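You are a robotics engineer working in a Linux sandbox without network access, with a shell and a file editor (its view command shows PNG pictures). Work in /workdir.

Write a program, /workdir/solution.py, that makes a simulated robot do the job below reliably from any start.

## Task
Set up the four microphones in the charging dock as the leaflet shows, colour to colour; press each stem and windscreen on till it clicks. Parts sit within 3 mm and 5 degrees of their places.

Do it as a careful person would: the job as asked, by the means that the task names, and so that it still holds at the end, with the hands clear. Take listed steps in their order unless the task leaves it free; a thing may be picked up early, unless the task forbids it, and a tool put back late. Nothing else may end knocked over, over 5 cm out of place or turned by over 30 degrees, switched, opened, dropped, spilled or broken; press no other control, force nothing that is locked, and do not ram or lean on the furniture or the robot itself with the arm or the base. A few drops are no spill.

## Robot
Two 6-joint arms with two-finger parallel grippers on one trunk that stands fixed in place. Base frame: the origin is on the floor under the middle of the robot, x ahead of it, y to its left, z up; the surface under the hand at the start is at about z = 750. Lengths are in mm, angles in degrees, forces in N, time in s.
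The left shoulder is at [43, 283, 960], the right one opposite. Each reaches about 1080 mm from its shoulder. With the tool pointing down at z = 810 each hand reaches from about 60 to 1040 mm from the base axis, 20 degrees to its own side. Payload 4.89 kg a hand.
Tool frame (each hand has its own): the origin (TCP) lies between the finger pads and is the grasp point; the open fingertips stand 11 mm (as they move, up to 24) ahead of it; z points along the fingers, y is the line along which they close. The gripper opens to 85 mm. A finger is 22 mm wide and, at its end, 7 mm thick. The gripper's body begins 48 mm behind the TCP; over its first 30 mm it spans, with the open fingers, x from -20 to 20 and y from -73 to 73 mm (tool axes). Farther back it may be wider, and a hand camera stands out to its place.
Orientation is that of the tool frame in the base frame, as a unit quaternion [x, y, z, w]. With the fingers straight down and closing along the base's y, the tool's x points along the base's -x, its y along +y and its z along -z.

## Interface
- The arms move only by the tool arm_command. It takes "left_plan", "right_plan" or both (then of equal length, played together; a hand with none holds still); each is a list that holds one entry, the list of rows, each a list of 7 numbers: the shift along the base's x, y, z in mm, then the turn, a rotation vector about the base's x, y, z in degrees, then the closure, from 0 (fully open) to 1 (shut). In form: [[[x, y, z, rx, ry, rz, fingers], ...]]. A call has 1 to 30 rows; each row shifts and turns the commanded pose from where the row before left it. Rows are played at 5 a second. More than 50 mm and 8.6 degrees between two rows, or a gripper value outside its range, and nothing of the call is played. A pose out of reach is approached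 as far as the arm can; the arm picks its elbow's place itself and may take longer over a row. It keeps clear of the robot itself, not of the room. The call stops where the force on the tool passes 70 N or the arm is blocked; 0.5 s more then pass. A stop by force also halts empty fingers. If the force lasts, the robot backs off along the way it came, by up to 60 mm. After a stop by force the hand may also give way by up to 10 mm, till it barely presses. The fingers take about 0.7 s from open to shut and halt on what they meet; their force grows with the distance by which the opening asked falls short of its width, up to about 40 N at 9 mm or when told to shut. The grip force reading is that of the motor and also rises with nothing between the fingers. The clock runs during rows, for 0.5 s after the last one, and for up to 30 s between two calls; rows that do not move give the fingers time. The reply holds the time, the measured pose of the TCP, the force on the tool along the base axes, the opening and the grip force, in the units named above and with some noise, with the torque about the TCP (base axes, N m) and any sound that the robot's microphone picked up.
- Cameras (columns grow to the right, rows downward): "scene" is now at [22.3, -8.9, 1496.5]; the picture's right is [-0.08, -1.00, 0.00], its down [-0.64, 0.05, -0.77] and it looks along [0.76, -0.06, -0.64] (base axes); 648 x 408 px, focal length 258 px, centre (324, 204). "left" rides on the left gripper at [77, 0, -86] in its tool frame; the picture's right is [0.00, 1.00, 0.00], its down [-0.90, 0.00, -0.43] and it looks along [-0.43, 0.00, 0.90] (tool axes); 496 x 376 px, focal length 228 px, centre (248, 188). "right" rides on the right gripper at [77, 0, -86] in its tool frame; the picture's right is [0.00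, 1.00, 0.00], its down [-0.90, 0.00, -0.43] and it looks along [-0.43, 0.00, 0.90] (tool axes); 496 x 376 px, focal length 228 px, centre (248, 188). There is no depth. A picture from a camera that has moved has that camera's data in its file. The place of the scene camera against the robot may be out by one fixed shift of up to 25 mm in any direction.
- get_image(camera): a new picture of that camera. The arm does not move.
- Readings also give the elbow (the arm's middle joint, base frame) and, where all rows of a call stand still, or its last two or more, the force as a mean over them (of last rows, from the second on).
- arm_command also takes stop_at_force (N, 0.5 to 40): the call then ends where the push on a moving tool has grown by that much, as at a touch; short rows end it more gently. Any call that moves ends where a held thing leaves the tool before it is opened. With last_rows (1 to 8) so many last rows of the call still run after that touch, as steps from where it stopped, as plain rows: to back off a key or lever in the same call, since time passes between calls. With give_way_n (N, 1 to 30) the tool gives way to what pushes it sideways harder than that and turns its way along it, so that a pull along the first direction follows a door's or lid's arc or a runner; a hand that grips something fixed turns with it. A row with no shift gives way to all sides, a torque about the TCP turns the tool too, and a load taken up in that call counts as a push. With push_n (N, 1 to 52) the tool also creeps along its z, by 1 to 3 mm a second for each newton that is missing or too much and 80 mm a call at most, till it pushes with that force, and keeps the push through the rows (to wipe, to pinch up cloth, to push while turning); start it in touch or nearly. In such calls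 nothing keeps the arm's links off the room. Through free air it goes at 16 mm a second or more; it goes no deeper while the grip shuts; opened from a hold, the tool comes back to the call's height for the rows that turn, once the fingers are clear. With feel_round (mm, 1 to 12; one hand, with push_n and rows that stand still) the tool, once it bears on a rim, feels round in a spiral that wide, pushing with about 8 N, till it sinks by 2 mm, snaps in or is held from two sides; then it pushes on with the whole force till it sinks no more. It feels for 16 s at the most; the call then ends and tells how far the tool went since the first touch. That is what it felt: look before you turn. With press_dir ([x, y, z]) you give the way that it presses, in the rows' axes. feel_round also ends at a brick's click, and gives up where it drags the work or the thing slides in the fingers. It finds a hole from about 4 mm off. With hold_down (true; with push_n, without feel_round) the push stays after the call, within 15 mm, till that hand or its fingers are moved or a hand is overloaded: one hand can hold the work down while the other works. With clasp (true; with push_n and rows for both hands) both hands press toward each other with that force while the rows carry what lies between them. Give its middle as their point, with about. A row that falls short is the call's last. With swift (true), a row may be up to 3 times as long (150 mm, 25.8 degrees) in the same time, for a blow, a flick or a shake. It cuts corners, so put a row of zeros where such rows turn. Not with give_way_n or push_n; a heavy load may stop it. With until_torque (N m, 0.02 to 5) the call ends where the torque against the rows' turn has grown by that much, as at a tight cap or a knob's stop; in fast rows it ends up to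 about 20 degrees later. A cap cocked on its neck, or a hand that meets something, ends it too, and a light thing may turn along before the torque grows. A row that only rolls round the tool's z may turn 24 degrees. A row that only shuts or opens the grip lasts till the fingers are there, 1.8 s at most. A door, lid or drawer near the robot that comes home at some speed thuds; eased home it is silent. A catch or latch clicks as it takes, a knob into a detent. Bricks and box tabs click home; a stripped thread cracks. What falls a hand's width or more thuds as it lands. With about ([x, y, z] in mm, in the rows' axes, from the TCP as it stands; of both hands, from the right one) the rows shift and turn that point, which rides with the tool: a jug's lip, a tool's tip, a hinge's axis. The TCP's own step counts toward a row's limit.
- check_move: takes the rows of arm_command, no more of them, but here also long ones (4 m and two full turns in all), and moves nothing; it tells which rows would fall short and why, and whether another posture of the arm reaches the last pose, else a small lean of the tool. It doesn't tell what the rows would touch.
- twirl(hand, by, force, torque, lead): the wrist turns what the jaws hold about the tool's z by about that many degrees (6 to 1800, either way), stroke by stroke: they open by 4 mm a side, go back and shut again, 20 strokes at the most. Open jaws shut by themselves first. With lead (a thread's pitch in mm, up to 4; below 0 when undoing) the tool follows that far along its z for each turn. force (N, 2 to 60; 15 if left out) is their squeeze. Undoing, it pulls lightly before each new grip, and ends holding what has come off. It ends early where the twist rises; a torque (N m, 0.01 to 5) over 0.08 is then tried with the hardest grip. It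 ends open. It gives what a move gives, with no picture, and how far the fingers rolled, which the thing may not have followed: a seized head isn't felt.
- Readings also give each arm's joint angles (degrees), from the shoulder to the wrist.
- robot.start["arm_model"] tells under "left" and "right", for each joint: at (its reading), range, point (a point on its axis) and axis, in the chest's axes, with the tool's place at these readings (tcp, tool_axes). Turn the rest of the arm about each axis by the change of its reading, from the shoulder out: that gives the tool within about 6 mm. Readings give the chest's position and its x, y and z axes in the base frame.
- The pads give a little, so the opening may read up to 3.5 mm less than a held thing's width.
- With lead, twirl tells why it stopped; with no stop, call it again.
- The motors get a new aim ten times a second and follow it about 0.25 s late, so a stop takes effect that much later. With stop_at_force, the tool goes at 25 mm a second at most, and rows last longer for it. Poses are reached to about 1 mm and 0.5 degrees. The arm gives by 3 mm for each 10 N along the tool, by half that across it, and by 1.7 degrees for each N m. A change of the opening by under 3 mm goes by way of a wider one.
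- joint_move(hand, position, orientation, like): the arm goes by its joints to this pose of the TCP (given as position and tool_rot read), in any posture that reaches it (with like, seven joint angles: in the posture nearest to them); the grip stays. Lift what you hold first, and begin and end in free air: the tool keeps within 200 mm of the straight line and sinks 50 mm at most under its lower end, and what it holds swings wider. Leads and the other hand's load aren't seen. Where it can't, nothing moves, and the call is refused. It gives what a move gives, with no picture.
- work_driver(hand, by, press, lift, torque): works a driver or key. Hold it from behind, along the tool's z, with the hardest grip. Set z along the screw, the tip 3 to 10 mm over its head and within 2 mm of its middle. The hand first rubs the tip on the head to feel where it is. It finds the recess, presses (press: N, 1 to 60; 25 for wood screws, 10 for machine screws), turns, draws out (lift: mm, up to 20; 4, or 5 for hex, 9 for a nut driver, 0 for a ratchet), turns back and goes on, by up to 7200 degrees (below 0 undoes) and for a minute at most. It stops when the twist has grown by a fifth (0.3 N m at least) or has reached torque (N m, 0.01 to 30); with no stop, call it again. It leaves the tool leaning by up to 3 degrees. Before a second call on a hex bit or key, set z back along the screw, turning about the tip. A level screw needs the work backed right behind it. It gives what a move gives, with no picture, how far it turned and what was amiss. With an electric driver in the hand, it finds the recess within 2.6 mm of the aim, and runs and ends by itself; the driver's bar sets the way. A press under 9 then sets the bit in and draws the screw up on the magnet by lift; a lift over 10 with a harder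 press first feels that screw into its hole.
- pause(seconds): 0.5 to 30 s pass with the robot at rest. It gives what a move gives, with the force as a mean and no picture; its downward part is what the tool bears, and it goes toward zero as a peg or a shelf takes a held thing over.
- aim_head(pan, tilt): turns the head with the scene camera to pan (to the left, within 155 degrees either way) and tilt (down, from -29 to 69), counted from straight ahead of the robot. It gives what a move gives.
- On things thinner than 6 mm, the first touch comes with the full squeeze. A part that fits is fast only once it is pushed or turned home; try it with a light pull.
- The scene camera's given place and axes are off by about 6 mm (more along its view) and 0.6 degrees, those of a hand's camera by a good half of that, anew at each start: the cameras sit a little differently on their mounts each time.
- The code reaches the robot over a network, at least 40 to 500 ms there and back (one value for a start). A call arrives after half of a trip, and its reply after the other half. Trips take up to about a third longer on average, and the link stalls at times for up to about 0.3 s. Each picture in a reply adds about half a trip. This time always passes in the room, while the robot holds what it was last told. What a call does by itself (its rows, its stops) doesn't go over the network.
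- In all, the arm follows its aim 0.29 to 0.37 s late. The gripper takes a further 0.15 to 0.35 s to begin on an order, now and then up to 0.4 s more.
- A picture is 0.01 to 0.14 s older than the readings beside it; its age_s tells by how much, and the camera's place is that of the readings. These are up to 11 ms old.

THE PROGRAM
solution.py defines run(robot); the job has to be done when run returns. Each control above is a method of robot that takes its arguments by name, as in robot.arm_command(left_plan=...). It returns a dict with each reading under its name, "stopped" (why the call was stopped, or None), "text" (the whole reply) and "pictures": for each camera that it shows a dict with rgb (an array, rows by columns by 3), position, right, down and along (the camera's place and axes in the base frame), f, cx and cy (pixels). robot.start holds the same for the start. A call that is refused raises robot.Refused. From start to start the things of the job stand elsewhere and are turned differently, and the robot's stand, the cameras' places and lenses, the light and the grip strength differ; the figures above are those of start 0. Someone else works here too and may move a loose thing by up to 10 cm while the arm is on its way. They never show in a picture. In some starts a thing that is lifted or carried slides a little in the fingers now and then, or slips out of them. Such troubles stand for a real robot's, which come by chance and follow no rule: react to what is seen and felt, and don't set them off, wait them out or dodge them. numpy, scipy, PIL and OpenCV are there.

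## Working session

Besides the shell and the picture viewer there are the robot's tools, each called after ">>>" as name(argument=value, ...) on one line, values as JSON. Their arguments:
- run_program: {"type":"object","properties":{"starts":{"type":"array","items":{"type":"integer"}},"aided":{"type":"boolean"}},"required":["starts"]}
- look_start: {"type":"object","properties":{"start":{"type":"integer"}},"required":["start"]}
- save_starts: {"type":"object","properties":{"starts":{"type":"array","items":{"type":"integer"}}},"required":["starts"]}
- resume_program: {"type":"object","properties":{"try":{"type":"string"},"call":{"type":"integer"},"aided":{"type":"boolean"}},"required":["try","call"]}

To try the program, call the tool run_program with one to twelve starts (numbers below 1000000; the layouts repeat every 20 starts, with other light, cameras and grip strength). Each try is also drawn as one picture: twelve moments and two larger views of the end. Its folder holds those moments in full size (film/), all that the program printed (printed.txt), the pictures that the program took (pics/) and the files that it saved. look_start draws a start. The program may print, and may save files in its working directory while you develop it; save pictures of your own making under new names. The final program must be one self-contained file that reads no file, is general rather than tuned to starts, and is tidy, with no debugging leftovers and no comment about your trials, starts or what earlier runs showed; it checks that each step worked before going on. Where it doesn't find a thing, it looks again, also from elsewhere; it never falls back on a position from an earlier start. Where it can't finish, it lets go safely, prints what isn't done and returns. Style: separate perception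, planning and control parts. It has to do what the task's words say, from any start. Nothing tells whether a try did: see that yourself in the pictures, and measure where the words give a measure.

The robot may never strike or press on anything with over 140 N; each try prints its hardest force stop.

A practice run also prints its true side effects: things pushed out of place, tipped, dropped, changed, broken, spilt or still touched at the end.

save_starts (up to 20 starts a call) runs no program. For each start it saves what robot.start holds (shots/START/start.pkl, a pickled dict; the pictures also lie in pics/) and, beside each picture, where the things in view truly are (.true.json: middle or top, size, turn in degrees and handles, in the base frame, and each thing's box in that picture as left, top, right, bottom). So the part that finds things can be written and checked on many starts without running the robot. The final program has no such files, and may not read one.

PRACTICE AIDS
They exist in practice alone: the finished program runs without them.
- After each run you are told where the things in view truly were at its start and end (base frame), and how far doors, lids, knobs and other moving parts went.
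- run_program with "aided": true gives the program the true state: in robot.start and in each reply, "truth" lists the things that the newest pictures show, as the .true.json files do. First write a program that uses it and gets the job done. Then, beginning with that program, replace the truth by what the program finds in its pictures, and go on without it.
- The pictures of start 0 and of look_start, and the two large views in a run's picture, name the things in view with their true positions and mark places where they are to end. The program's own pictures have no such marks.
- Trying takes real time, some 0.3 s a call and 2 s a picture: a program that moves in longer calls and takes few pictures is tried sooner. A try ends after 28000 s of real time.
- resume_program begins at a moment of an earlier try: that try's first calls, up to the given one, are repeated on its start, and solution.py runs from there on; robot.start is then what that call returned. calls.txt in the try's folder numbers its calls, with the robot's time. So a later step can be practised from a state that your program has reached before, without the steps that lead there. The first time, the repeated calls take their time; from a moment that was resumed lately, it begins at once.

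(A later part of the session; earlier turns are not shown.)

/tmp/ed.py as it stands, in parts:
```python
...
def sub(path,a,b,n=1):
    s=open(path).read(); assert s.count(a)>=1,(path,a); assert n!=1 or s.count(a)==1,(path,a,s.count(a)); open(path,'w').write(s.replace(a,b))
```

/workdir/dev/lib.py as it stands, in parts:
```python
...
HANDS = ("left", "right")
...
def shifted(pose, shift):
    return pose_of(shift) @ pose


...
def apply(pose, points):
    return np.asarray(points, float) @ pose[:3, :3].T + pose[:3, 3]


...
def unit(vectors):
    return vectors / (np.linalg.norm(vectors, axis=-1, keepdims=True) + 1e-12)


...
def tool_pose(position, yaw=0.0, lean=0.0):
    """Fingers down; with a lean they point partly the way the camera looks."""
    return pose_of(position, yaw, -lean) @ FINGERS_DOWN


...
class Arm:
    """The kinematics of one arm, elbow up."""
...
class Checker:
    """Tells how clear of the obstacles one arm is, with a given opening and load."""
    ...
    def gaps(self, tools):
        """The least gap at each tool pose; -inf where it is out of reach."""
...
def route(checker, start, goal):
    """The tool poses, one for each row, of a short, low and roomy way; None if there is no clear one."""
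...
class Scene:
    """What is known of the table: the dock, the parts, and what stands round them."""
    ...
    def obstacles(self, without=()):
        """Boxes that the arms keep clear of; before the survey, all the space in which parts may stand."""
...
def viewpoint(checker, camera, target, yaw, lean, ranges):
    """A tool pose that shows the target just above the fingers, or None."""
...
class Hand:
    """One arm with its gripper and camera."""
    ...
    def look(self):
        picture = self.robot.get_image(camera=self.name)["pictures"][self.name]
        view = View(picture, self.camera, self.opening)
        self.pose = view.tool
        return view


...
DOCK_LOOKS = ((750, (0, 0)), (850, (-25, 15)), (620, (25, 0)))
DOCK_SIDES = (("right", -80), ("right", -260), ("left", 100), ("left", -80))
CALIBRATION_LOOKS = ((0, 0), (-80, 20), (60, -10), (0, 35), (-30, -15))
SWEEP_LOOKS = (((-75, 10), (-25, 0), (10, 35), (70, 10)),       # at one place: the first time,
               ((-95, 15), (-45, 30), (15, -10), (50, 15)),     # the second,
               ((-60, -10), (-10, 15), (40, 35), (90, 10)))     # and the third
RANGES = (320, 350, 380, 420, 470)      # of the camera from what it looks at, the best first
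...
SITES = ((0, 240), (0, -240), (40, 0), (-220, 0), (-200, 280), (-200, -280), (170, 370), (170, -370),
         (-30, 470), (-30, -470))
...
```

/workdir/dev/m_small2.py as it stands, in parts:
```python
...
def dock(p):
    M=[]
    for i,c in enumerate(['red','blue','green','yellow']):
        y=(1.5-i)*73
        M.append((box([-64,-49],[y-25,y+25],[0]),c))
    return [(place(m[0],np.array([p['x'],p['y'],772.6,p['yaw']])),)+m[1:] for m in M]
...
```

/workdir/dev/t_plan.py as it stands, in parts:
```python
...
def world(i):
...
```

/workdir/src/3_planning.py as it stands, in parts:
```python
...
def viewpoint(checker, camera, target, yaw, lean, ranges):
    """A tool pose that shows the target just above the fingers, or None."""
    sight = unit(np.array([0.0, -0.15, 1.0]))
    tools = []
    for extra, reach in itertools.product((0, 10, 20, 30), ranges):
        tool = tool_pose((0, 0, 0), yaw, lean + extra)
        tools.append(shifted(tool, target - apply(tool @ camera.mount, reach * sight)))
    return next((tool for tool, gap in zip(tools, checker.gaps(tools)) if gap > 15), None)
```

```bash
cd /workdir; export OMP_NUM_THREADS=1 OPENBLAS_NUM_THREADS=1; cat > dev/t_looks.py <<'E'
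import sys; sys.path.insert(0,'dev')
from t_plan import *
for i in map(int,sys.argv[1:]):
    st,sc=world(i); arms={h:Arm(h,st) for h in HANDS}
    class R: start=st
    hands={h:Hand(R,h) for h in HANDS}
    for surveyed in (False,True):
        sc.surveyed=surveyed; out=[]
        for site in SITES:
            t=apply(sc.dock.pose,(*site,0)); t[2]=780; h=hands['left' if t[1]>0 else 'right']; ch=Checker(h.arm,sc.obstacles(),85,None,5)
            out.append(f"{site}:"+'/'.join(''.join('x' if viewpoint(ch,h.camera,t,y*h.arm.side,l,RANGES) is not None else '.' for y,l in L) for L in SWEEP_LOOKS))
        print(i,surveyed,' '.join(out))
    sc.surveyed=False
    for h in hands.values():
        ch=Checker(h.arm,sc.obstacles(),85,None,5)
        print('  calib',h.name,[''.join('x' if viewpoint(ch,h.camera,apply(sc.dock.pose,(-30,a*h.arm.side,0)),y*h.arm.side,l,RANGES) is not None else '.' for y,l in CALIBRATION_LOOKS) for a in (40,0)])
    s0=Scene(); 
    for h in hands.values():
        ch=Checker(h.arm,s0.obstacles(),85,None,5); park=tool_pose((520,400*h.arm.side,1090))
        print('  start gap',ch.gaps([h.pose,park]).round(1),'route',route(ch,h.pose,park) is not None, [viewpoint(ch,h.camera,np.array([x,y,750.]),look[0]*h.arm.side,look[1],RANGES) is not None for (x,look),(n,y) in itertools.product(DOCK_LOOKS,DOCK_SIDES) if n==h.name])
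E
python3 dev/t_looks.py 0 1 10 17
```

```text
0 False (0, 240):xxxx/xxxx/xxxx (0, -240):xxxx/xxxx/xxxx (40, 0):xxxx/xxxx/xxx. (-220, 0):xxxx/xxxx/xxxx (-200, 280):xxxx/x.xx/xxxx (-200, -280):xx.x/x.xx/xxxx (170, 370):xxx./.xxx/xxx. (170, -370):.xxx/.xxx/xxx. (-30, 470):xxxx/xxxx/xxxx (-30, -470):xxxx/x.xx/xxxx
0 True (0, 240):xxxx/xxxx/xxxx (0, -240):xxxx/xxxx/xxxx (40, 0):xxxx/xxxx/xxx. (-220, 0):xxxx/xxxx/xxxx (-200, 280):xxxx/xxxx/xxxx (-200, -280):xx.x/x.xx/xxxx (170, 370):xxx./.xxx/xxx. (170, -370):.xxx/.xxx/xxx. (-30, 470):xxxx/xxxx/xxxx (-30, -470):xxxx/x.xx/xxxx
  calib left ['xxxxx', 'xxxxx']
  calib right ['xxxxx', 'xxxxx']
  start gap [40.  14.9] route True [True, True, True, True, True, True]
  start gap [40. 15.] route True [True, True, True, True, True, True]
1 False (0, 240):xxxx/xxxx/xxx. (0, -240):xxxx/x.xx/xxxx (40, 0):xxxx/xxxx/xxxx (-220, 0):xxxx/x.xx/xxxx (-200, 280):xxxx/xxxx/xxxx (-200, -280):xx.x/x.xx/xx.x (170, 370):xxx./.xxx/xxx. (170, -370):.xxx/..xx/xxx. (-30, 470):xxxx/xxxx/xxxx (-30, -470):.x.x/..xx/x.xx
1 True (0, 240):xxxx/xxxx/xxx. (0, -240):xxxx/xxxx/xxxx (40, 0):xxxx/xxxx/xxxx (-220, 0):xxxx/x.xx/xxxx (-200, 280):xxxx/xxxx/xxxx (-200, -280):xx.x/x.xx/xx.x (170, 370):xxx./.xxx/xxx. (170, -370):.xxx/.xxx/xxx. (-30, 470):xxxx/xxxx/xxxx (-30, -470):.x.x/..xx/x.xx
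  calib left ['xx.xx', 'xx.xx']
  calib right ['xxxxx', 'xxxxx']
  start gap [40.  14.8] route True [True, True, True, True, True, True]
  start gap [33.1 14.8] route True [True, True, True, True, True, True]
10 False (0, 240):xxxx/xxxx/xxxx (0, -240):.xxx/..xx/x.xx (40, 0):xxxx/xxxx/xxxx (-220, 0):xx.x/x.xx/xxxx (-200, 280):xxxx/x.xx/xxxx (-200, -280):...x/...x/x..x (170, 370):xxx./.xxx/xxx. (170, -370):...x/...x/..xx (-30, 470):xxxx/x.xx/xxxx (-30, -470):...x/...x/...x
10 True (0, 240):xxxx/xxxx/xxxx (0, -240):.xxx/..xx/x.xx (40, 0):xxxx/xxxx/xxxx (-220, 0):xx.x/x.xx/xxxx (-200, 280):xxxx/x.xx/xxxx (-200, -280):...x/...x/x..x (170, 370):xxx./.xxx/xxx. (170, -370):...x/...x/..xx (-30, 470):xxxx/x.xx/xxxx (-30, -470):...x/...x/...x
  calib left ['xxxxx', 'xx.xx']
  calib right ['xxxxx', 'xxxxx']
  start gap [40. 15.] route True [True, True, True, True, True, True]
  start gap [26.1 15. ] route True [True, True, True, True, True, True]
17 False (0, 240):xxxx/xxxx/xxxx (0, -240):xxxx/xxxx/xxxx (40, 0):xxxx/xxxx/xxx. (-220, 0):xxxx/xxxx/xxxx (-200, 280):xx.x/x.xx/xxxx (-200, -280):xxxx/x.xx/xxxx (170, 370):.xxx/.xxx/xxx. (170, -370):xxx./.xxx/xxx. (-30, 470):xx.x/x.xx/xxxx (-30, -470):xxxx/xxxx/xxxx
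17 True (0, 240):xxxx/xxxx/xxxx (0, -240):xxxx/xxxx/xxxx (40, 0):xxxx/xxxx/xxx. (-220, 0):xxxx/xxxx/xxxx (-200, 280):xx.x/x.xx/xxxx (-200, -280):xxxx/xxxx/xxxx (170, 370):.xxx/.xxx/xxx. (170, -370):xxx./.xxx/xxx. (-30, 470):xxxx/x.xx/xxxx (-30, -470):xxxx/xxxx/xxxx
  calib left ['xxxxx', 'xxxxx']
  calib right ['xxxxx', 'xx.xx']
  start gap [22.  14.9] route True [True, True, True, True, True, True]
  start gap [40.  14.8] route True [True, True, True, True, True, True]
```

```bash
cd /workdir; cat src/2_search.py
```

```text
def footprint(view, patch, z):
    """Middle, long side, short side and long side's yaw of a patch that lies on the level z."""
    middle, (a, b), angle = cv2.minAreaRect(view.on_level(patch, z)[:, :2].astype(np.float32))
    return np.array(middle), max(a, b), min(a, b), angle if a > b else angle + 90


def find_dock(view):
    """The dock, known by four labels of different colours in an even row."""
    z = TABLE_Z + DOCK_HEIGHT
    labels = {}
    for colour in COLOURS:
        shapes = [footprint(view, patch, z) for patch in patches(view.mask(colour))]
        labels[colour] = [middle for middle, long, short, _ in shapes if 38 < long < 60 and 7 < short < 23]
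    best = None
    for middles in itertools.product(*labels.values()):
        middles = np.array(middles)
        order = np.argsort(-middles[:, 1])
        across = unit(middles[order[0]] - middles[order[-1]])
        expected = middles.mean(0) + np.outer(bay_offset(np.arange(4)), across)
        if np.abs(middles[order] - expected).max() > 10:
            continue
        pose = pose_of([*middles.mean(0), z], np.degrees(np.arctan2(-across[0], across[1])))
        colours = [COLOURS[index] for index in order]
        dock = Thing("dock", None, pose @ pose_of((-LABEL_X, 0, 0)), dock_pieces(colours))
        result = fit(dock, [view], doubt=(30, 30, 15, 0.1, 0.1, 10), reaches=WIDE)
        if result.good(0.5) and (best is None or result.support > best[0]):
            best = result.support, dock.at(result.pose), colours
    return best and best[1:]


def find_leaflet(views, dock):
    """The middle of the leaflet's lower edge: the long, straight line behind the dock."""
    poses = np.array([dock.pose @ pose_of((x, 0, -DOCK_HEIGHT), yaw)
                      for x in np.arange(158, 250, 1.5) for yaw in np.arange(-12, 12.1, 0.5)])
    lines = apply_all(poses, box([0], np.linspace(-190, 190, 40), [0]))
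    return poses[sum(view.on_edge(lines) for view in views).argmax()] @ pose_of(pitch=LEAFLET_LEAN)


def turns(yaws, pitches, rolls):
    return Rotation.from_euler("ZYX", box(yaws, pitches, rolls), degrees=True).as_matrix()


# The attitudes in which a coloured part is tried, and the points of it that may be amid a patch.
ATTITUDES = {"base": turns(np.arange(0, 360, 12), np.arange(-90, 91, 15), np.arange(-100, 101, 20)),
             "stem": turns(np.arange(0, 360, 4), np.arange(0, 181, 3), [0]),
             "windscreen": turns(np.arange(0, 360, 20), np.arange(0, 181, 15), [0])}
ANCHORS = {"base": [(0, 0, 34), (0, 25, 33), (0, -25, 33)],
           "stem": [(0, 0, 30), (0, 0, 146)], "windscreen": [(0, 0, 20)]}
# The blur of the pictures and the size of the nudges in each stage of improving a guess.
STAGES = {"base": ((6, 5), (6, 4), (4, 3), (3, 2), (1.5, 1)), "battery": ((1.5, 2.5), (1.5, 1.6), (1, 1)),
          "stem": ((3, 2.5), (3, 2.5), (2, 1.6), (1.5, 1)), "windscreen": ((3, 2.5), (2, 1.6), (1.5, 1))}
# The least support, and the least count of outline points, at which a find is believed.
CONVINCING = {"base": (0.7, 300), "battery": (0.72, 200), "stem": (0.72, 250), "windscreen": (0.75, 85)}
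# The long edges of a battery, each along the y of its frame: across its face, and down its sides.
BATTERY_EDGES = ([pose_of((-6.2, 0, z)) for z in (0, 30, 40)]
                 + [pose_of((6.2, y, 20), roll=90) for y in (-17.4, 17.4)])
# Points on each evenly shaded part of it, with the normal there.
ACROSS = np.linspace(-13, 13, 6)
BATTERY_FACES = [face for side in (-1, 1) for face in (
    (box([7 * side], ACROSS, (33, 37)), (side, 0, 0)),
    (box([7 * side], ACROSS, (12, 15, 18, 26)), (side, 0, 0)),
    (box((-3.5, 3.5), [18 * side], ACROSS + 23), (0, side, 0)),
    (box((-3.5, 3.5), ACROSS, [20 + 20 * side]), (0, 0, side)))]


def colour_spots(views, colour, known, table):
    """Points at which two or more views show a patch of this colour that no known thing explains."""
    centres, depths = [], []
    for view in views:
        shapes = patches(view.mask(colour) & ~view.cover(known, colour, 2), 8)
        hulls = [cv2.convexHull(shape.astype(np.int32)) for shape in shapes]
        filled = cv2.drawContours(np.zeros(view.size[::-1], np.uint8), hulls, -1, 1, cv2.FILLED)
        centres.append([(shape.min(0) + shape.max(0)) / 2 for shape in shapes])
        depths.append((distance_transform_edt(filled) - 1.0).clip(-1, None) * view.open_to_view)
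    spots = []
    for index, view in enumerate(views):
        for centre in centres[index]:
            ray = view.on_level(centre, table + np.arange(2.0, 250.0)[:, None])
            votes = np.array([other.sample(depth, other.project(ray)) for other, depth in zip(views, depths)])
            votes[index] = 0
            best = gaussian_filter1d((np.sign(votes) * np.sqrt(np.abs(votes))).sum(0), 2).argmax()
            if votes[:, best].max() > 0 and all(np.linalg.norm(spot - ray[best]) > 8 for spot in spots):
                spots.append(ray[best])
    return np.reshape(spots, (-1, 3))


def colour_guesses(kind, spots):
    """Poses that put a coloured piece of a part on one of the spots."""
    attitudes = ATTITUDES[kind]
    return np.reshape([poses_of(spot - attitudes @ anchor, attitudes)
                       for spot in spots for anchor in ANCHORS[kind]], (-1, 4, 4))


def raised_edges(views, table, vacant):
    """The two ends of each straight edge of a battery's size that stands off the table and the known things."""
    heights, slopes = box(table + np.arange(0.0, 100.0, 3.0), np.arange(-15.0, 16.0, 3.0), [0]).T[:2]
    levels = heights[:, None] + np.outer(slopes, (-1, 1))
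    edges = []
    for view in views:
        ends = view.on_level(view.lines[:, None], levels[..., None])
        votes = np.full(ends.shape[:2], -np.inf)
        fitting = np.abs(np.linalg.norm(ends[..., 1, :] - ends[..., 0, :], axis=2) - 33) < 11
        points = np.linspace(ends[fitting][:, 0], ends[fitting][:, 1], 7, axis=1)[:, 1:-1]
        votes[fitting] = sum(other.on_edge(points) for other in views if other is not view)
        best = (votes - 0.01 * np.abs(slopes)).argmax(1)
        edges.append(ends[np.arange(len(ends)), best][votes.max(1) > 0.3])
    edges = np.concatenate(edges)
    return edges[vacant(edges.mean(1))]


def battery_guesses(edges):
    """Poses that put one of a battery's edges on one of the given edges."""
    edges = np.concatenate([edges, edges[:, ::-1]])
    along = unit(edges[:, 1] - edges[:, 0])
    across = unit(np.cross(along, UP))
    frames = poses_of(edges.mean(1), np.stack([across, along, np.cross(across, along)], axis=2))
    attitudes = [pose_of(pitch=pitch) @ inverse(edge) for pitch in range(0, 360, 15) for edge in BATTERY_EDGES]
    return (frames[:, None] @ np.array(attitudes)).reshape(-1, 4, 4)


def label_contrasts(views, poses):
    """For many poses of a battery: how many times lighter its label looks than its band."""
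    total, weight = np.zeros(len(poses)), np.full(len(poses), 1e-6)
    for view, side in itertools.product(views, (-1, 1)):
        points = apply_all(poses, box([6.2 * side], np.linspace(-13, 13, 5), (35, 26, 14)))
        pixels = view.project(points)
        greys = np.log(view.sample(view.cues["light"], pixels).clip(0) + 3).reshape(-1, 5, 3)
        contrast = np.sort(greys[..., 1:].max(2) - greys[..., 0], axis=1)[:, 1].clip(-1, 1.2)
        facing = (unit(view.pose[:3, 3] - points[:, 6]) * side * poses[:, :3, 0]).sum(1)
        share = (facing - 0.2).clip(0) * view.sample(view.open_to_view, pixels).all(1)
        total, weight = total + share * contrast, weight + share
    return np.exp(total / np.maximum(weight, 0.15))


def blemish(views, battery, others):
    """How far the faces of a supposed battery are from even shades of grey."""
    misses = [np.ones(1)]
    for view, (points, normal) in itertools.product(views, BATTERY_FACES):
        eye, points = view.pose[:3, 3], apply(battery.pose, points)
        pixels = view.project(points)
        pixels = pixels[view.sample(view.open_to_view, pixels) & ~hidden(eye, points, others)]
        if len(pixels) >= 4 and unit(eye - points.mean(0)) @ battery.pose[:3, :3] @ normal > 0.3:
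            shades = np.log(view.sample(view.rgb, pixels).clip(0) + 8)
            misses.append(np.abs(shades - np.median(shades)).mean(1).clip(0, 0.5))
    return np.concatenate(misses).mean()


def battery_credit(views, battery, others):
    """What the shades of its faces say for a supposed battery, or against it."""
    contrast, flaws = label_contrasts(views, battery.pose[None])[0], blemish(views, battery, others)
    if contrast < 1.9 or flaws > 0.18:
        return -np.inf
    return 0.1 if contrast > 2.5 and flaws < 0.09 else 0.0


COMPASS = disc(0, 0, 0, 1, 12)[:, :2]


def rough_merits(views, thing, poses, blur):
    """For many poses at once: how much of the outline runs along edges, whatever may hide it."""
    merits = np.zeros(len(poses))
    for piece in thing.pieces:
        if piece.cue is None or piece.radius < 9:
            continue
        corners = apply_all(poses, piece.corners[::3 if len(piece.corners) > 16 else 1])
        for view in views:
            pixels = view.project(corners)
            ring = np.take_along_axis(pixels, (pixels @ COMPASS.T).argmax(1)[..., None], axis=1)
            sides = np.roll(ring, -1, axis=1) - ring
            normals = sides[..., 1] - 1j * sides[..., 0]
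            if piece.cue == "any":
                normals = normals ** 2 / (np.abs(normals) + 1e-9)
            found = np.mean([view.sample(view.field(piece.cue, blur), ring + share * sides)
                             for share in (0.15, 0.5, 0.85)], axis=0)
            chance = CHANCE * view.sample(view.open_to_view, ring + sides / 2) * np.abs(normals)
            merit = ((found * normals.conj()).real - chance).sum(1) * view.local(corners[:, 0])[:, 2] / view.focal
            if piece.facing is not None:
                merit *= (unit(view.pose[:3, 3] - corners[:, 0]) * (poses[:, :3, :3] @ piece.facing)).sum(1) > 0.1
            merits += merit
    return merits


def best_few(thing, poses, merits, count, apart=10.0):
    """The poses of most merit, no two of them alike."""
    marks = [(0, 0, 0), (0, 0, HEIGHTS[thing.kind])] + [(40, 0, 0)] * (thing.kind == "base")
    order = np.argsort(-merits)[:3000]
    placed = apply_all(poses[order], np.array(marks, float))
    chosen = []
    while len(order) and len(chosen) < count:
        chosen.append(order[0])
        unlike = np.linalg.norm(placed - placed[0], axis=2).max(1) > apart
        order, placed = order[unlike], placed[unlike]
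    return poses[chosen]


def climb(views, thing, poses, count):
    """Pick the likeliest of the guessed poses and nudge them uphill."""
    stages = STAGES[thing.kind]
    merits = np.concatenate([rough_merits(views, thing, poses[first:first + 4000], stages[0][0])
                             for first in range(0, len(poses), 4000)])
    poses = best_few(thing, poses, merits, 5 * count)
    middle = pose_of((0, 0, HEIGHTS[thing.kind] / 2))
    random = np.random.default_rng(0)
    for blur, size in stages:
        steps = size * random.normal(size=(60, 6)) * np.linspace(0, 1.3, 60)[:, None]
        nudges = poses_of(steps[:, :3], Rotation.from_rotvec(steps[:, 3:] / max(30, middle[2, 3])).as_matrix())
        trials = poses[:, None] @ middle @ nudges @ inverse(middle)
        merits = rough_merits(views, thing, trials.reshape(-1, 4, 4), blur).reshape(len(poses), -1)
        poses = trials[np.arange(len(poses)), merits.argmax(1)]
    merits = merits.max(1)
    return best_few(thing, poses, merits, count)


def lowest_point(thing):
    feet = [piece.corners for piece in thing.pieces if piece.facing is None] + [np.zeros((1, 3))]
    return apply(thing.pose, np.vstack(feet))[:, 2].min()


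def nearest_up(thing):
    """The axis of a thing that would point up if it settled."""
    up = thing.pose[2, :3]
    if thing.kind in ROUND:
        return unit(up * (1, 1, 0) if abs(up[2]) < 0.7 else up * (0, 0, 1))
    return unit(up * (np.abs(up) == np.abs(up).max()))


def at_rest(thing, scene, up):
    """The pose nearest to a thing's in which this axis of it points up, and whether it is on a known level."""
    turn = Rotation.align_vectors([UP], [thing.pose[:3, :3] @ up])[0].as_rotvec()
    about = pose_of(thing.middle)
    pose = about @ twist_of((0, 0, 0), turn) @ inverse(about) @ thing.pose
    gaps = scene.levels(thing) - lowest_point(thing.at(pose))
    gap = gaps[np.abs(gaps).argmin()]
    return (raised(pose, gap), True) if abs(gap) < 7 else (pose, False)


def settle(thing, views, scene):
    """Fit a guess freely; prefer a pose at rest, and most of all an upright one, if it does as well."""
    free = fit(thing, views, scene.solids, (10, 10, 10, 20, 20, 20), (5, 4, 2.5, 2, 2), pose_of(thing.middle))
    nearest = nearest_up(thing.at(free.pose))
    upright = nearest[2] > 0.5
    options = [(nearest, 0.15 if upright else 0.1)] + [(UP, 0.15)] * (thing.kind == "windscreen" and not upright)
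    results = [free]
    for axis, bonus in options if free.support > 0.3 else ():
        pose, level = at_rest(thing.at(free.pose), scene, axis)
        doubt = (5, 5, 0.3 if level else 5, 0.1, 0.1, 10)
        results.append(fit(thing.at(pose), views, scene.solids, doubt, frame=pose_of(thing.at(pose).middle)))
        results[-1].support += bonus if level else 0.03
    if not scene.may_lean(thing.at(free.pose)):
        free.support -= 0.15
    return max(results, key=lambda result: result.support)


def overlap(a, b):
    """Whether one thing reaches well into another."""
    axis = np.outer(np.linspace(3, HEIGHTS[a.kind] - 3, 9), UP)
    points = np.column_stack([apply(inverse(b.pose) @ a.pose, axis), np.ones(len(axis))])
    return any(piece.planes is not None and (points @ piece.planes.T).max(1).min() < -1 for piece in b.pieces)


def search(kind, colour, views, scene, target):
    """The unknown parts of one kind and colour that the views show round the target, the surest first."""
    def nearby(points):
        return scene.on_table(points) & (np.linalg.norm(points[:, :2] - target[:2], axis=1) < SEARCH_RADIUS)

    def vacant(points):
        return nearby(points) & (scene.room(points) > 4)

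    def plausible(poses):
        foot, middle, top = apply_all(poses, np.outer([0, 0.5, 1], HEIGHTS[kind] * UP)).transpose(1, 0, 2)
        lowest = np.minimum(foot[:, 2], top[:, 2]) - scene.table
        kept = np.flatnonzero((lowest > -8) & (lowest < 75))
        kept = kept[vacant(middle[kept])]
        poses = poses[kept[scene.room(top[kept]) > -7]]
        return poses[label_contrasts(views, poses) > 1.4] if kind == "battery" else poses

    if kind == "battery":
        poses = plausible(battery_guesses(raised_edges(views, scene.table, vacant)))
    else:
        spots = colour_spots(views, colour, [scene.dock, *scene.parts], scene.table)
        poses = plausible(colour_guesses(kind, spots[nearby(spots)]))
    if len(poses) == 0:
        return []
    thing = Thing(kind, colour, np.eye(4))
    poses = climb(views, thing, poses, {"battery": 12, "base": 3}.get(kind, 5))
    if kind == "base":      # its outline is the same either way round
        poses = np.concatenate([poses, poses @ pose_of(yaw=180)])
    results = [settle(thing.at(pose), views, scene) for pose in poses]
    found = []
    for result in sorted(results, key=lambda result: (0.45 - result.support) * result.count):
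        part = Thing(kind, colour, result.pose)
        if kind == "battery":
            result.credit = battery_credit(views, part, scene.solids)
        if (result.good(*CONVINCING[kind]) and len(plausible(part.pose[None]))
                and not any(overlap(part, other) for other in scene.parts + found)):
            found.append(part)
    return found


STEADY = (3, 3, 0.3, 0.2, 0.2, 3)       # the doubt about a part that has not been disturbed,
SHIFTED = (8, 8, 0.5, 0.2, 0.2, 8)      # about one that may have been, on the open table
ASKEW = (8, 8, 3, 4, 4, 8)              # or among other things,
SEATED = (2, 2, 3, 0.3, 0.3, 3)         # about one that may be in its seat,
HELD = (0.6, 1, 1.5, 0.5, 1, 0.3)       # and about each guess at one between the pads
SWINGS = {"base": (0, -3, 3, -6, 6), "battery": (0, -3, 3, -6, 6),
          "stem": (0, -2, 2, -4, 4), "windscreen": (0,)}
HELD_SUPPORT = {"base": 0.55, "battery": 0.5, "stem": 0.5, "windscreen": 0.35}
SEARCH_RADIUS = 270.0


def find_again(part, view, scene):
    """A part that is most likely where it was last seen, but may have been nudged."""
    first = fit(part, [view], scene.solids, STEADY)
    if first.support > 0.75:
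        return first
    second = fit(part, [view], scene.solids, ASKEW if scene.may_lean(part) else SHIFTED, WIDE)
    return second if second.support > first.support + 0.15 else first


def find_held(part, view, others):
    """A part between the fingers; it may have slid down, or swung about the line of the grip."""
    pads = pose_of(apply(view.tool, (0, 0, 12)), yaw_of(view.tool @ pose_of(yaw=90)) - 90)
    best, most = None, -np.inf
    for drop, swing in itertools.product(range(-4, 25, 4), SWINGS[part.kind]):
        guess = pads @ pose_of((0, 0, -drop), pitch=swing) @ inverse(pads) @ part.pose
        result = fit(part.at(guess), [view], others, HELD, frame=pads)
        merit = result.count * (result.support - 0.5) - 5 * (drop != 0) - 1.5 * abs(swing)
        if merit > most and result.good(HELD_SUPPORT[part.kind]):
            best, most = result, merit
    return best


def review(scene, views, target):
    """Check the known things against views of the target, and forget the parts that are gone."""
    result = fit(scene.dock, views, scene.parts, STEADY)
    if result.count > 400 and result.support < 0.4:
        found = next(filter(None, map(find_dock, views)), None)
        if found:
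            scene.move_dock(fit(found[0], views, doubt=(10, 10, 0.5, 0.1, 0.1, 5)).pose)
    for part in list(scene.parts):
        result = fit(part, views, scene.solids, STEADY)
        in_full_view = result.count > (150 if not part.done or np.linalg.norm(part.middle - target) < 200 else 400)
        if in_full_view and not result.good(0.3 if part.done else 0.55):
            scene.parts.remove(part)
        elif not part.done and result.good(*CONVINCING[part.kind]) and distance(result.pose, part.pose) > 2:
            part.pose = result.pose


def discover(scene, views, target):
    """Look for the missing parts in their seats, and then round the target."""
    for kind, colour in itertools.product(KINDS, COLOURS):
        if scene.due(kind, colour) and (kind, None if kind == "battery" else colour) in scene.missing():
            part = Thing(kind, None if kind == "battery" else colour, scene.seat(kind, colour))
            result = fit(part, views, scene.parts, SEATED, WIDE)
            if result.good(0.75, 100) and result.pose[2, 3] > part.pose[2, 3] - 3:
                scene.parts.append(part.at(result.pose))
    for wanted in dict.fromkeys(scene.missing()):
        while wanted in scene.missing() and (found := search(*wanted, views, scene, target)):
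            scene.parts += found[:scene.missing().count(wanted)]
```

```bash
cd /workdir; export OMP_NUM_THREADS=1 OPENBLAS_NUM_THREADS=1; python3 - <<'E'
import sys; sys.path.insert(0,'dev')
from ed import sub
P='src/3_planning.py'
sub(P,'''    """A tool pose that shows the target just above the fingers, or None."""
    sight = unit(np.array([0.0, -0.15, 1.0]))
    tools = []
    for extra, reach in itertools.product((0, 10, 20, 30), ranges):
        tool = tool_pose((0, 0, 0), yaw, lean + extra)
        tools.append(shifted(tool, target - apply(tool @ camera.mount, reach * sight)))
''','''    """A tool pose that shows the target just above the fingers, or failing that to one side; or None."""
    tools = []
    for aside, extra, reach in itertools.product((0, 0.25, -0.25, 0.5, -0.5), (0, 10, 20, 30), ranges):
        tool = tool_pose((0, 0, 0), yaw, lean + extra)
        sight = unit(np.array([aside, -0.15, 1.0]))
        tools.append(shifted(tool, target - apply(tool @ camera.mount, reach * sight)))
''')
E
./build.sh; python3 dev/t_looks.py 0 1 10 | grep -v False; cat dev/t_stuck.py; cat dev/t_drop.py; cat dev/drop_stem.py
```

```text
0 True (0, 240):xxxx/xxxx/xxxx (0, -240):xxxx/xxxx/xxxx (40, 0):xxxx/xxxx/xxxx (-220, 0):xxxx/xxxx/xxxx (-200, 280):xxxx/xxxx/xxxx (-200, -280):xxxx/x.xx/xxxx (170, 370):xxxx/xxxx/xxxx (170, -370):xxxx/xxxx/xxxx (-30, 470):xxxx/xxxx/xxxx (-30, -470):xxxx/x.xx/xxxx
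  calib left ['xxxxx', 'xxxxx']
  calib right ['xxxxx', 'xxxxx']
  start gap [40.  14.9] route True [True, True, True, True, True, True]
  start gap [40. 15.] route True [True, True, True, True, True, True]
1 True (0, 240):xxxx/xxxx/xxxx (0, -240):xxxx/xxxx/xxxx (40, 0):xxxx/xxxx/xxxx (-220, 0):xxxx/xxxx/xxxx (-200, 280):xxxx/xxxx/xxxx (-200, -280):xx.x/x.xx/xxxx (170, 370):xxxx/xxxx/xxxx (170, -370):xxxx/xxxx/xxxx (-30, 470):xxxx/xxxx/xxxx (-30, -470):xxxx/..xx/xxxx
  calib left ['xxxxx', 'xxxxx']
  calib right ['xxxxx', 'xxxxx']
  start gap [40.  14.8] route True [True, True, True, True, True, True]
  start gap [33.1 14.8] route True [True, True, True, True, True, True]
10 True (0, 240):xxxx/xxxx/xxxx (0, -240):.xxx/..xx/xxxx (40, 0):xxxx/xxxx/xxxx (-220, 0):xxxx/x.xx/xxxx (-200, 280):xxxx/xxxx/xxxx (-200, -280):.x.x/..xx/x.xx (170, 370):xxxx/xxxx/xxxx (170, -370):.xxx/..xx/xxxx (-30, 470):xxxx/xxxx/xxxx (-30, -470):...x/..xx/..xx
  calib left ['xxxxx', 'xxxxx']
  calib right ['xxxxx', 'xxxxx']
  start gap [40. 15.] route True [True, True, True, True, True, True]
  start gap [26.1 15. ] route True [True, True, True, True, True, True]
import sys,time,glob,re; sys.path.insert(0,'dev')
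from scene import *
def show(t,arms,p):
    A=arms[t.hand].coordinates(p.pose@t.pick); return f"{t.hand} h{t.grip.hold.height} w{t.grip.hold.width} tool {A.round()} m{t.merit:.1f}"
if __name__=='__main__':
  for run in sys.argv[1:]:
    n=max(int(f[-7:-4]) for f in glob.glob(run+'/s[0-9]*.pkl')); sc=load_scene(run,n); arms=arms_of(int(run.split('start')[1]))
    for p in sc.parts:
        if p.done: continue
        cols=[c for c in COLOURS if sc.due(p.kind,c) and p.colour in (c,None)]
        if not cols: continue
        seat=sc.seat(p.kind,cols[0]); t=time.time(); g=plan_install(sc,arms,p,seat)
        print(run,n,p,p.middle.round(),round(tilt_of(p.pose)),'direct',g and show(g,arms,p),round(time.time()-t,1)); t=time.time()
        if g is None:
            r=plan_relay(sc,arms,p,seat); print('    relay',r and (p.at(r[0]).middle.round(),round(tilt_of(r[0])),show(r[1],arms,p)),round(time.time()-t,1))
"""synthetic resting places near the carrying path: is there a grip?"""
import sys,time; sys.path.insert(0,'dev')
from t_plan import *
def sample(sc,p,seat,rng):
    att={'base':[(0,0)]*4+[(0,90),(180,0),(90,0)],'battery':[(90,0)]*5+[(0,0),(0,90),(180,0)],'stem':[(90,0)],'windscreen':[(90,0)]*5+[(180,0),(0,0)]}[p.kind]
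    boxes=sc.furnishings([p])[1:]; B=PART_BALLS[p.kind]
    while True:
        pitch,roll=att[rng.integers(len(att))]; s=rng.random()
        xy=p.pose[:2,3]*s+seat[:2,3]*(1-s)+rng.normal(size=2)*rng.choice([30,80])
        pose=pose_of([*xy,0],rng.uniform(-180,180),pitch,roll)@pose_of(-HEIGHTS[p.kind]/2*UP)
        for lev in (750,770.01,772.01,778.01,786.01,796.01):
            q=raised(pose,lev-lowest_point(p.at(pose))+0.6); m=p.at(q).middle
            if box_gaps(boxes,apply(q,B[:,:3]),B[:,3]).min()<-1.5: continue
            if lev==750 or box_gaps(boxes,np.array([[m[0],m[1],lev]]),np.zeros(1))[0]<0.5:
                if sc.on_table(m): return q,lev
            break
def states(seed,n):
    rng=np.random.default_rng(seed)
    for k in range(n):
        i=int(rng.integers(20)); st,sc=world(i); arms={h:Arm(h,st) for h in HANDS}; step=int(rng.integers(16))
        sc.leaflet=sc.dock.pose@pose_of((rng.uniform(172,222),0,-22),rng.uniform(-9,9))@pose_of(pitch=LEAFLET_LEAN)
        for j,(kind,c) in enumerate(itertools.product(KINDS,sc.colours[::-1])):
            p=sc.part(kind,c); seat=sc.seat(kind,c)
            if j==step: break
            p.pose=seat; p.done=True
        p.pose,lev=sample(sc,p,seat,rng); yield k,i,sc,arms,p,seat,lev
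if __name__=='__main__':
    R={}
    for k,i,sc,arms,p,seat,lev in states(int(sys.argv[1]),int(sys.argv[2])):
        t=time.time(); r='direct' if plan_install(sc,arms,p,seat) else 'relay' if plan_relay(sc,arms,p,seat) else 'NONE'
        R[p.kind,r]=R.get((p.kind,r),0)+1
        if r!='direct': print(k,'lay',i,p,r,(p.middle-sc.dock.pose[:3,3]).round(),'lev',lev,'tilt',round(tilt_of(p.pose)),'up',p.pose[2,:3].round(),'picks',len(list(picks_of(sc,arms,p,[g for _,g in grips_for(HANDLING[p.kind].lifts,range(-180,180,15))]))),round(time.time()-t),'s',flush=True)
    print(sorted(R.items()))

# ---- practice only: let parts fall on their way ----
_follow, _install, _D = Hand.follow, Job.install, {'seen': set(), 'arm': False}
DROP_P = {'base': 0, 'battery': 0, 'stem': 1.0, 'windscreen': 0}
def _inst(s, part, colour, transfer):
    if 'rng' not in _D: _D['rng'] = np.random.default_rng(int(s.scene.dock.pose[0, 3] * 1e4) % 100000)
    _D['arm'] = (part.kind, colour) not in _D['seen'] and _D['rng'].random() < DROP_P[part.kind]
    _D['seen'].add((part.kind, colour))
    return _install(s, part, colour, transfer)
Job.install = _inst
def _fol(s, tools, rest=2, **kw):
    if not (_D['arm'] and s.load is not None and rest == 2): return _follow(s, tools, rest, **kw)
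    _D['arm'] = False
    rows = rows_through([s.pose, *tools]) + [STILL] * 4; k = int(_D['rng'].integers(0, min(len(rows) - 5, 25)))
    rows = [[*map(float, r), 1.0 if i < k else 1 - (s.opening + 12) / 85] for i, r in enumerate(rows[:k + 4])]
    load, s.load = s.load, None
    s.read(s.robot.arm_command(**{s.name + '_plan': [rows]})); load.pose = s.pose @ s.in_hand
    s.play([STILL] * 3)
    raise Trouble(f'DROPPED for practice in row {k} of {len(tools)}')
Hand.follow = _fol
```

```bash
cd /workdir; sed -n 1,140p src/1_perception.py
```

```text
# ============================================================ perception
#
# A thing is a set of convex pieces.  Its pose is found by moving it until the
# pieces' outlines lie on edges of the right kind in one or more pictures.

HUES = {"red": (0.82, -0.39, -0.42), "blue": (-0.62, -0.14, 0.76),
        "green": (-0.50, 0.81, -0.31), "yellow": (0.58, 0.21, -0.79)}
CHANCE = 0.4            # how well a wrong outline may agree with the edges in a picture


class Piece:
    """A convex solid, or a print on a face.

    cue: what sets it off from its surroundings: a colour, "dark", "light",
    "any", or None where it only hides things.  facing: the normal of a print.
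    heights: the range of z in which its outline is to be trusted.  A curved
    piece is shaded at its outline, so that any edge there may be its own.
    """

    def __init__(self, corners, cue, facing=None, heights=(-np.inf, np.inf), curved=False):
        self.corners, self.cue, self.heights, self.curved = corners, cue, heights, curved
        self.facing = None if facing is None else np.array(facing, float)
        self.planes = None
        if facing is None:
            self.planes = np.unique(ConvexHull(corners).equations.round(4), axis=0)
        self.middle = (corners.min(0) + corners.max(0)) / 2
        self.radius = np.linalg.norm(corners - self.middle, axis=1).max()


def dock_pieces(colours):
    """Origin: on the top, amid the bays; x points from the labels to the bays."""
    pieces = []
    for index, colour in enumerate(colours):
        y = bay_offset(index)
        pieces.append(Piece(box((LABEL_X - 7.5, LABEL_X + 7.5), (y - 25, y + 25), [0.6]), colour, UP))
        pieces.append(Piece(box((-45.2, 45.2), (y - 26.1, y + 26.1), [-0.3]), "dark", UP))
    return pieces


def bay_offset(index):
    return (1.5 - index) * BAY_PITCH


def base_pieces(colour):
    """Origin: under the middle; x points from the button to the battery slot."""
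    top = BASE_HEIGHT
    button = np.vstack([disc(x, y, top + 0.6, 4.1, 16) for x in (-34.85, -21.15) for y in (-13.85, 13.85)])
    return [Piece(box((-43.6, 43.6), (-24.65, 24.65), (top - 3, top)), colour),
            Piece(box((-43.6, 43.6), (-24.65, 24.65), (0, top - 3)), None),
            Piece(button, "dark", UP),
            Piece(disc(-28, 0, top + 0.6, 3.7), "light", UP),
            Piece(disc(SOCKET_X, 0, top - 0.4, 5.8), "dark", UP),
            Piece(box((SLOT_X - 7.7, SLOT_X + 7.7), (-18.7, 18.7), [top - 0.4]), "dark", UP)]


def battery_pieces(_colour):
    """Origin: under the middle; the label looks toward -x."""
    across = (-17.4, 17.4)
    body = np.vstack([box((-6.2, 6.2), across, (0, 40)), box((-6.8, 6.8), across, (2, 38))])
    pieces = [Piece(body, "any"), Piece(box((-6.2, 6.2), across, [40.05]), "any", UP)]
    for side in (-1, 1):
        pieces.append(Piece(box([6.25 * side], across, (30, 40)), "dark", (side, 0, 0)))
    return pieces


def stem_pieces(colour):
    """Origin: the tip of the plug."""
    return [Piece(lathe((7.7, PLUG_LENGTH), (7.7, 42.9), (5.4, 47.7)), colour, curved=True),
            Piece(lathe((5.6, 139.7), (7.4, 143.5), (7.4, COLLAR_TOP + 0.4)), colour,
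                  heights=(0, 147), curved=True),
            Piece(lathe((3.7, 47), (3.7, 140)), "any", heights=(52, 135), curved=True),
            Piece(lathe((5.6, COLLAR_TOP), (5.6, 173.1), (3.8, STEM_LENGTH)), "any",
                  heights=(156, np.inf), curved=True)]


def windscreen_pieces(colour):
    """Origin: the middle of the opening underneath."""
    foam = lathe((12, 0), (13.5, 2), (14, 6), (14, 26), (13.3, 32), (10.7, 37), (6, 40.4))
    return [Piece(foam, colour, curved=True), Piece(disc(0, 0, -0.05, 6.3), "dark", -UP)]


PIECES = {"base": base_pieces, "battery": battery_pieces,
          "stem": stem_pieces, "windscreen": windscreen_pieces}


def gripper_pieces(opening):
    """What the hand hides from its own camera, in the tool frame."""
    half, tip = opening / 2, fingertip(opening)
    pieces = [Piece(box((-22, 22), (-45, 45), (-80, -46)), None)]
    for side in (-1, 1):
        finger = np.vstack([box((-12, 12), side * np.array([half - 1, half + 8.5]), [tip + 1.5]),
                            box((-12, 12), side * np.array([half - 1, half + 16]), [tip - 22, tip - 40])])
        linkage = np.vstack([box((-16, 16), side * np.array([half, half + 26]), [tip - 38]),
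                             box((-21, 21), side * np.array([4, 76]), [-52, -80])])
        pieces += [Piece(finger, None), Piece(linkage, None)]
    return pieces


@dataclass(eq=False)
class Thing:
    kind: str
    colour: str
    pose: np.ndarray
    pieces: list = None
    done: bool = False

    def __post_init__(self):
        if self.pieces is None:
            self.pieces = PIECES[self.kind](self.colour)

    def __str__(self):
        return f"{self.colour} {self.kind}" if self.colour else self.kind

    def at(self, pose):
        return Thing(self.kind, self.colour, pose, self.pieces)

    @property
    def middle(self):
        return apply(self.pose, (0, 0, HEIGHTS[self.kind] / 2))


def stated_pose(picture):
    axes = np.column_stack([picture["right"], picture["down"], picture["along"]])
    pose = pose_of(picture["position"])
    pose[:3, :3] = Rotation.from_matrix(axes).as_matrix()
    return pose


class Camera:
    """A hand camera's mount in the tool frame: as stated, and as calibrated."""

    def __init__(self, picture, tool):
        self.stated = inverse(tool) @ stated_pose(picture)
        self.mount = self.stated.copy()


def without_cast(rgb):
    """The picture with the commonest tint made grey: first among all its pixels, then among the pale ones."""
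    exposed = (rgb.mean(2) > 35) & (rgb.max(2) < 250)
```

```bash
cd /workdir; export OMP_NUM_THREADS=1 OPENBLAS_NUM_THREADS=1; cp dev/lib.py /tmp/lib_bg.py; nohup python3 dev/t_drop.py 11 200 > /tmp/drop11.txt 2>&1 &
sleep 1
```

```text
(no output)
```

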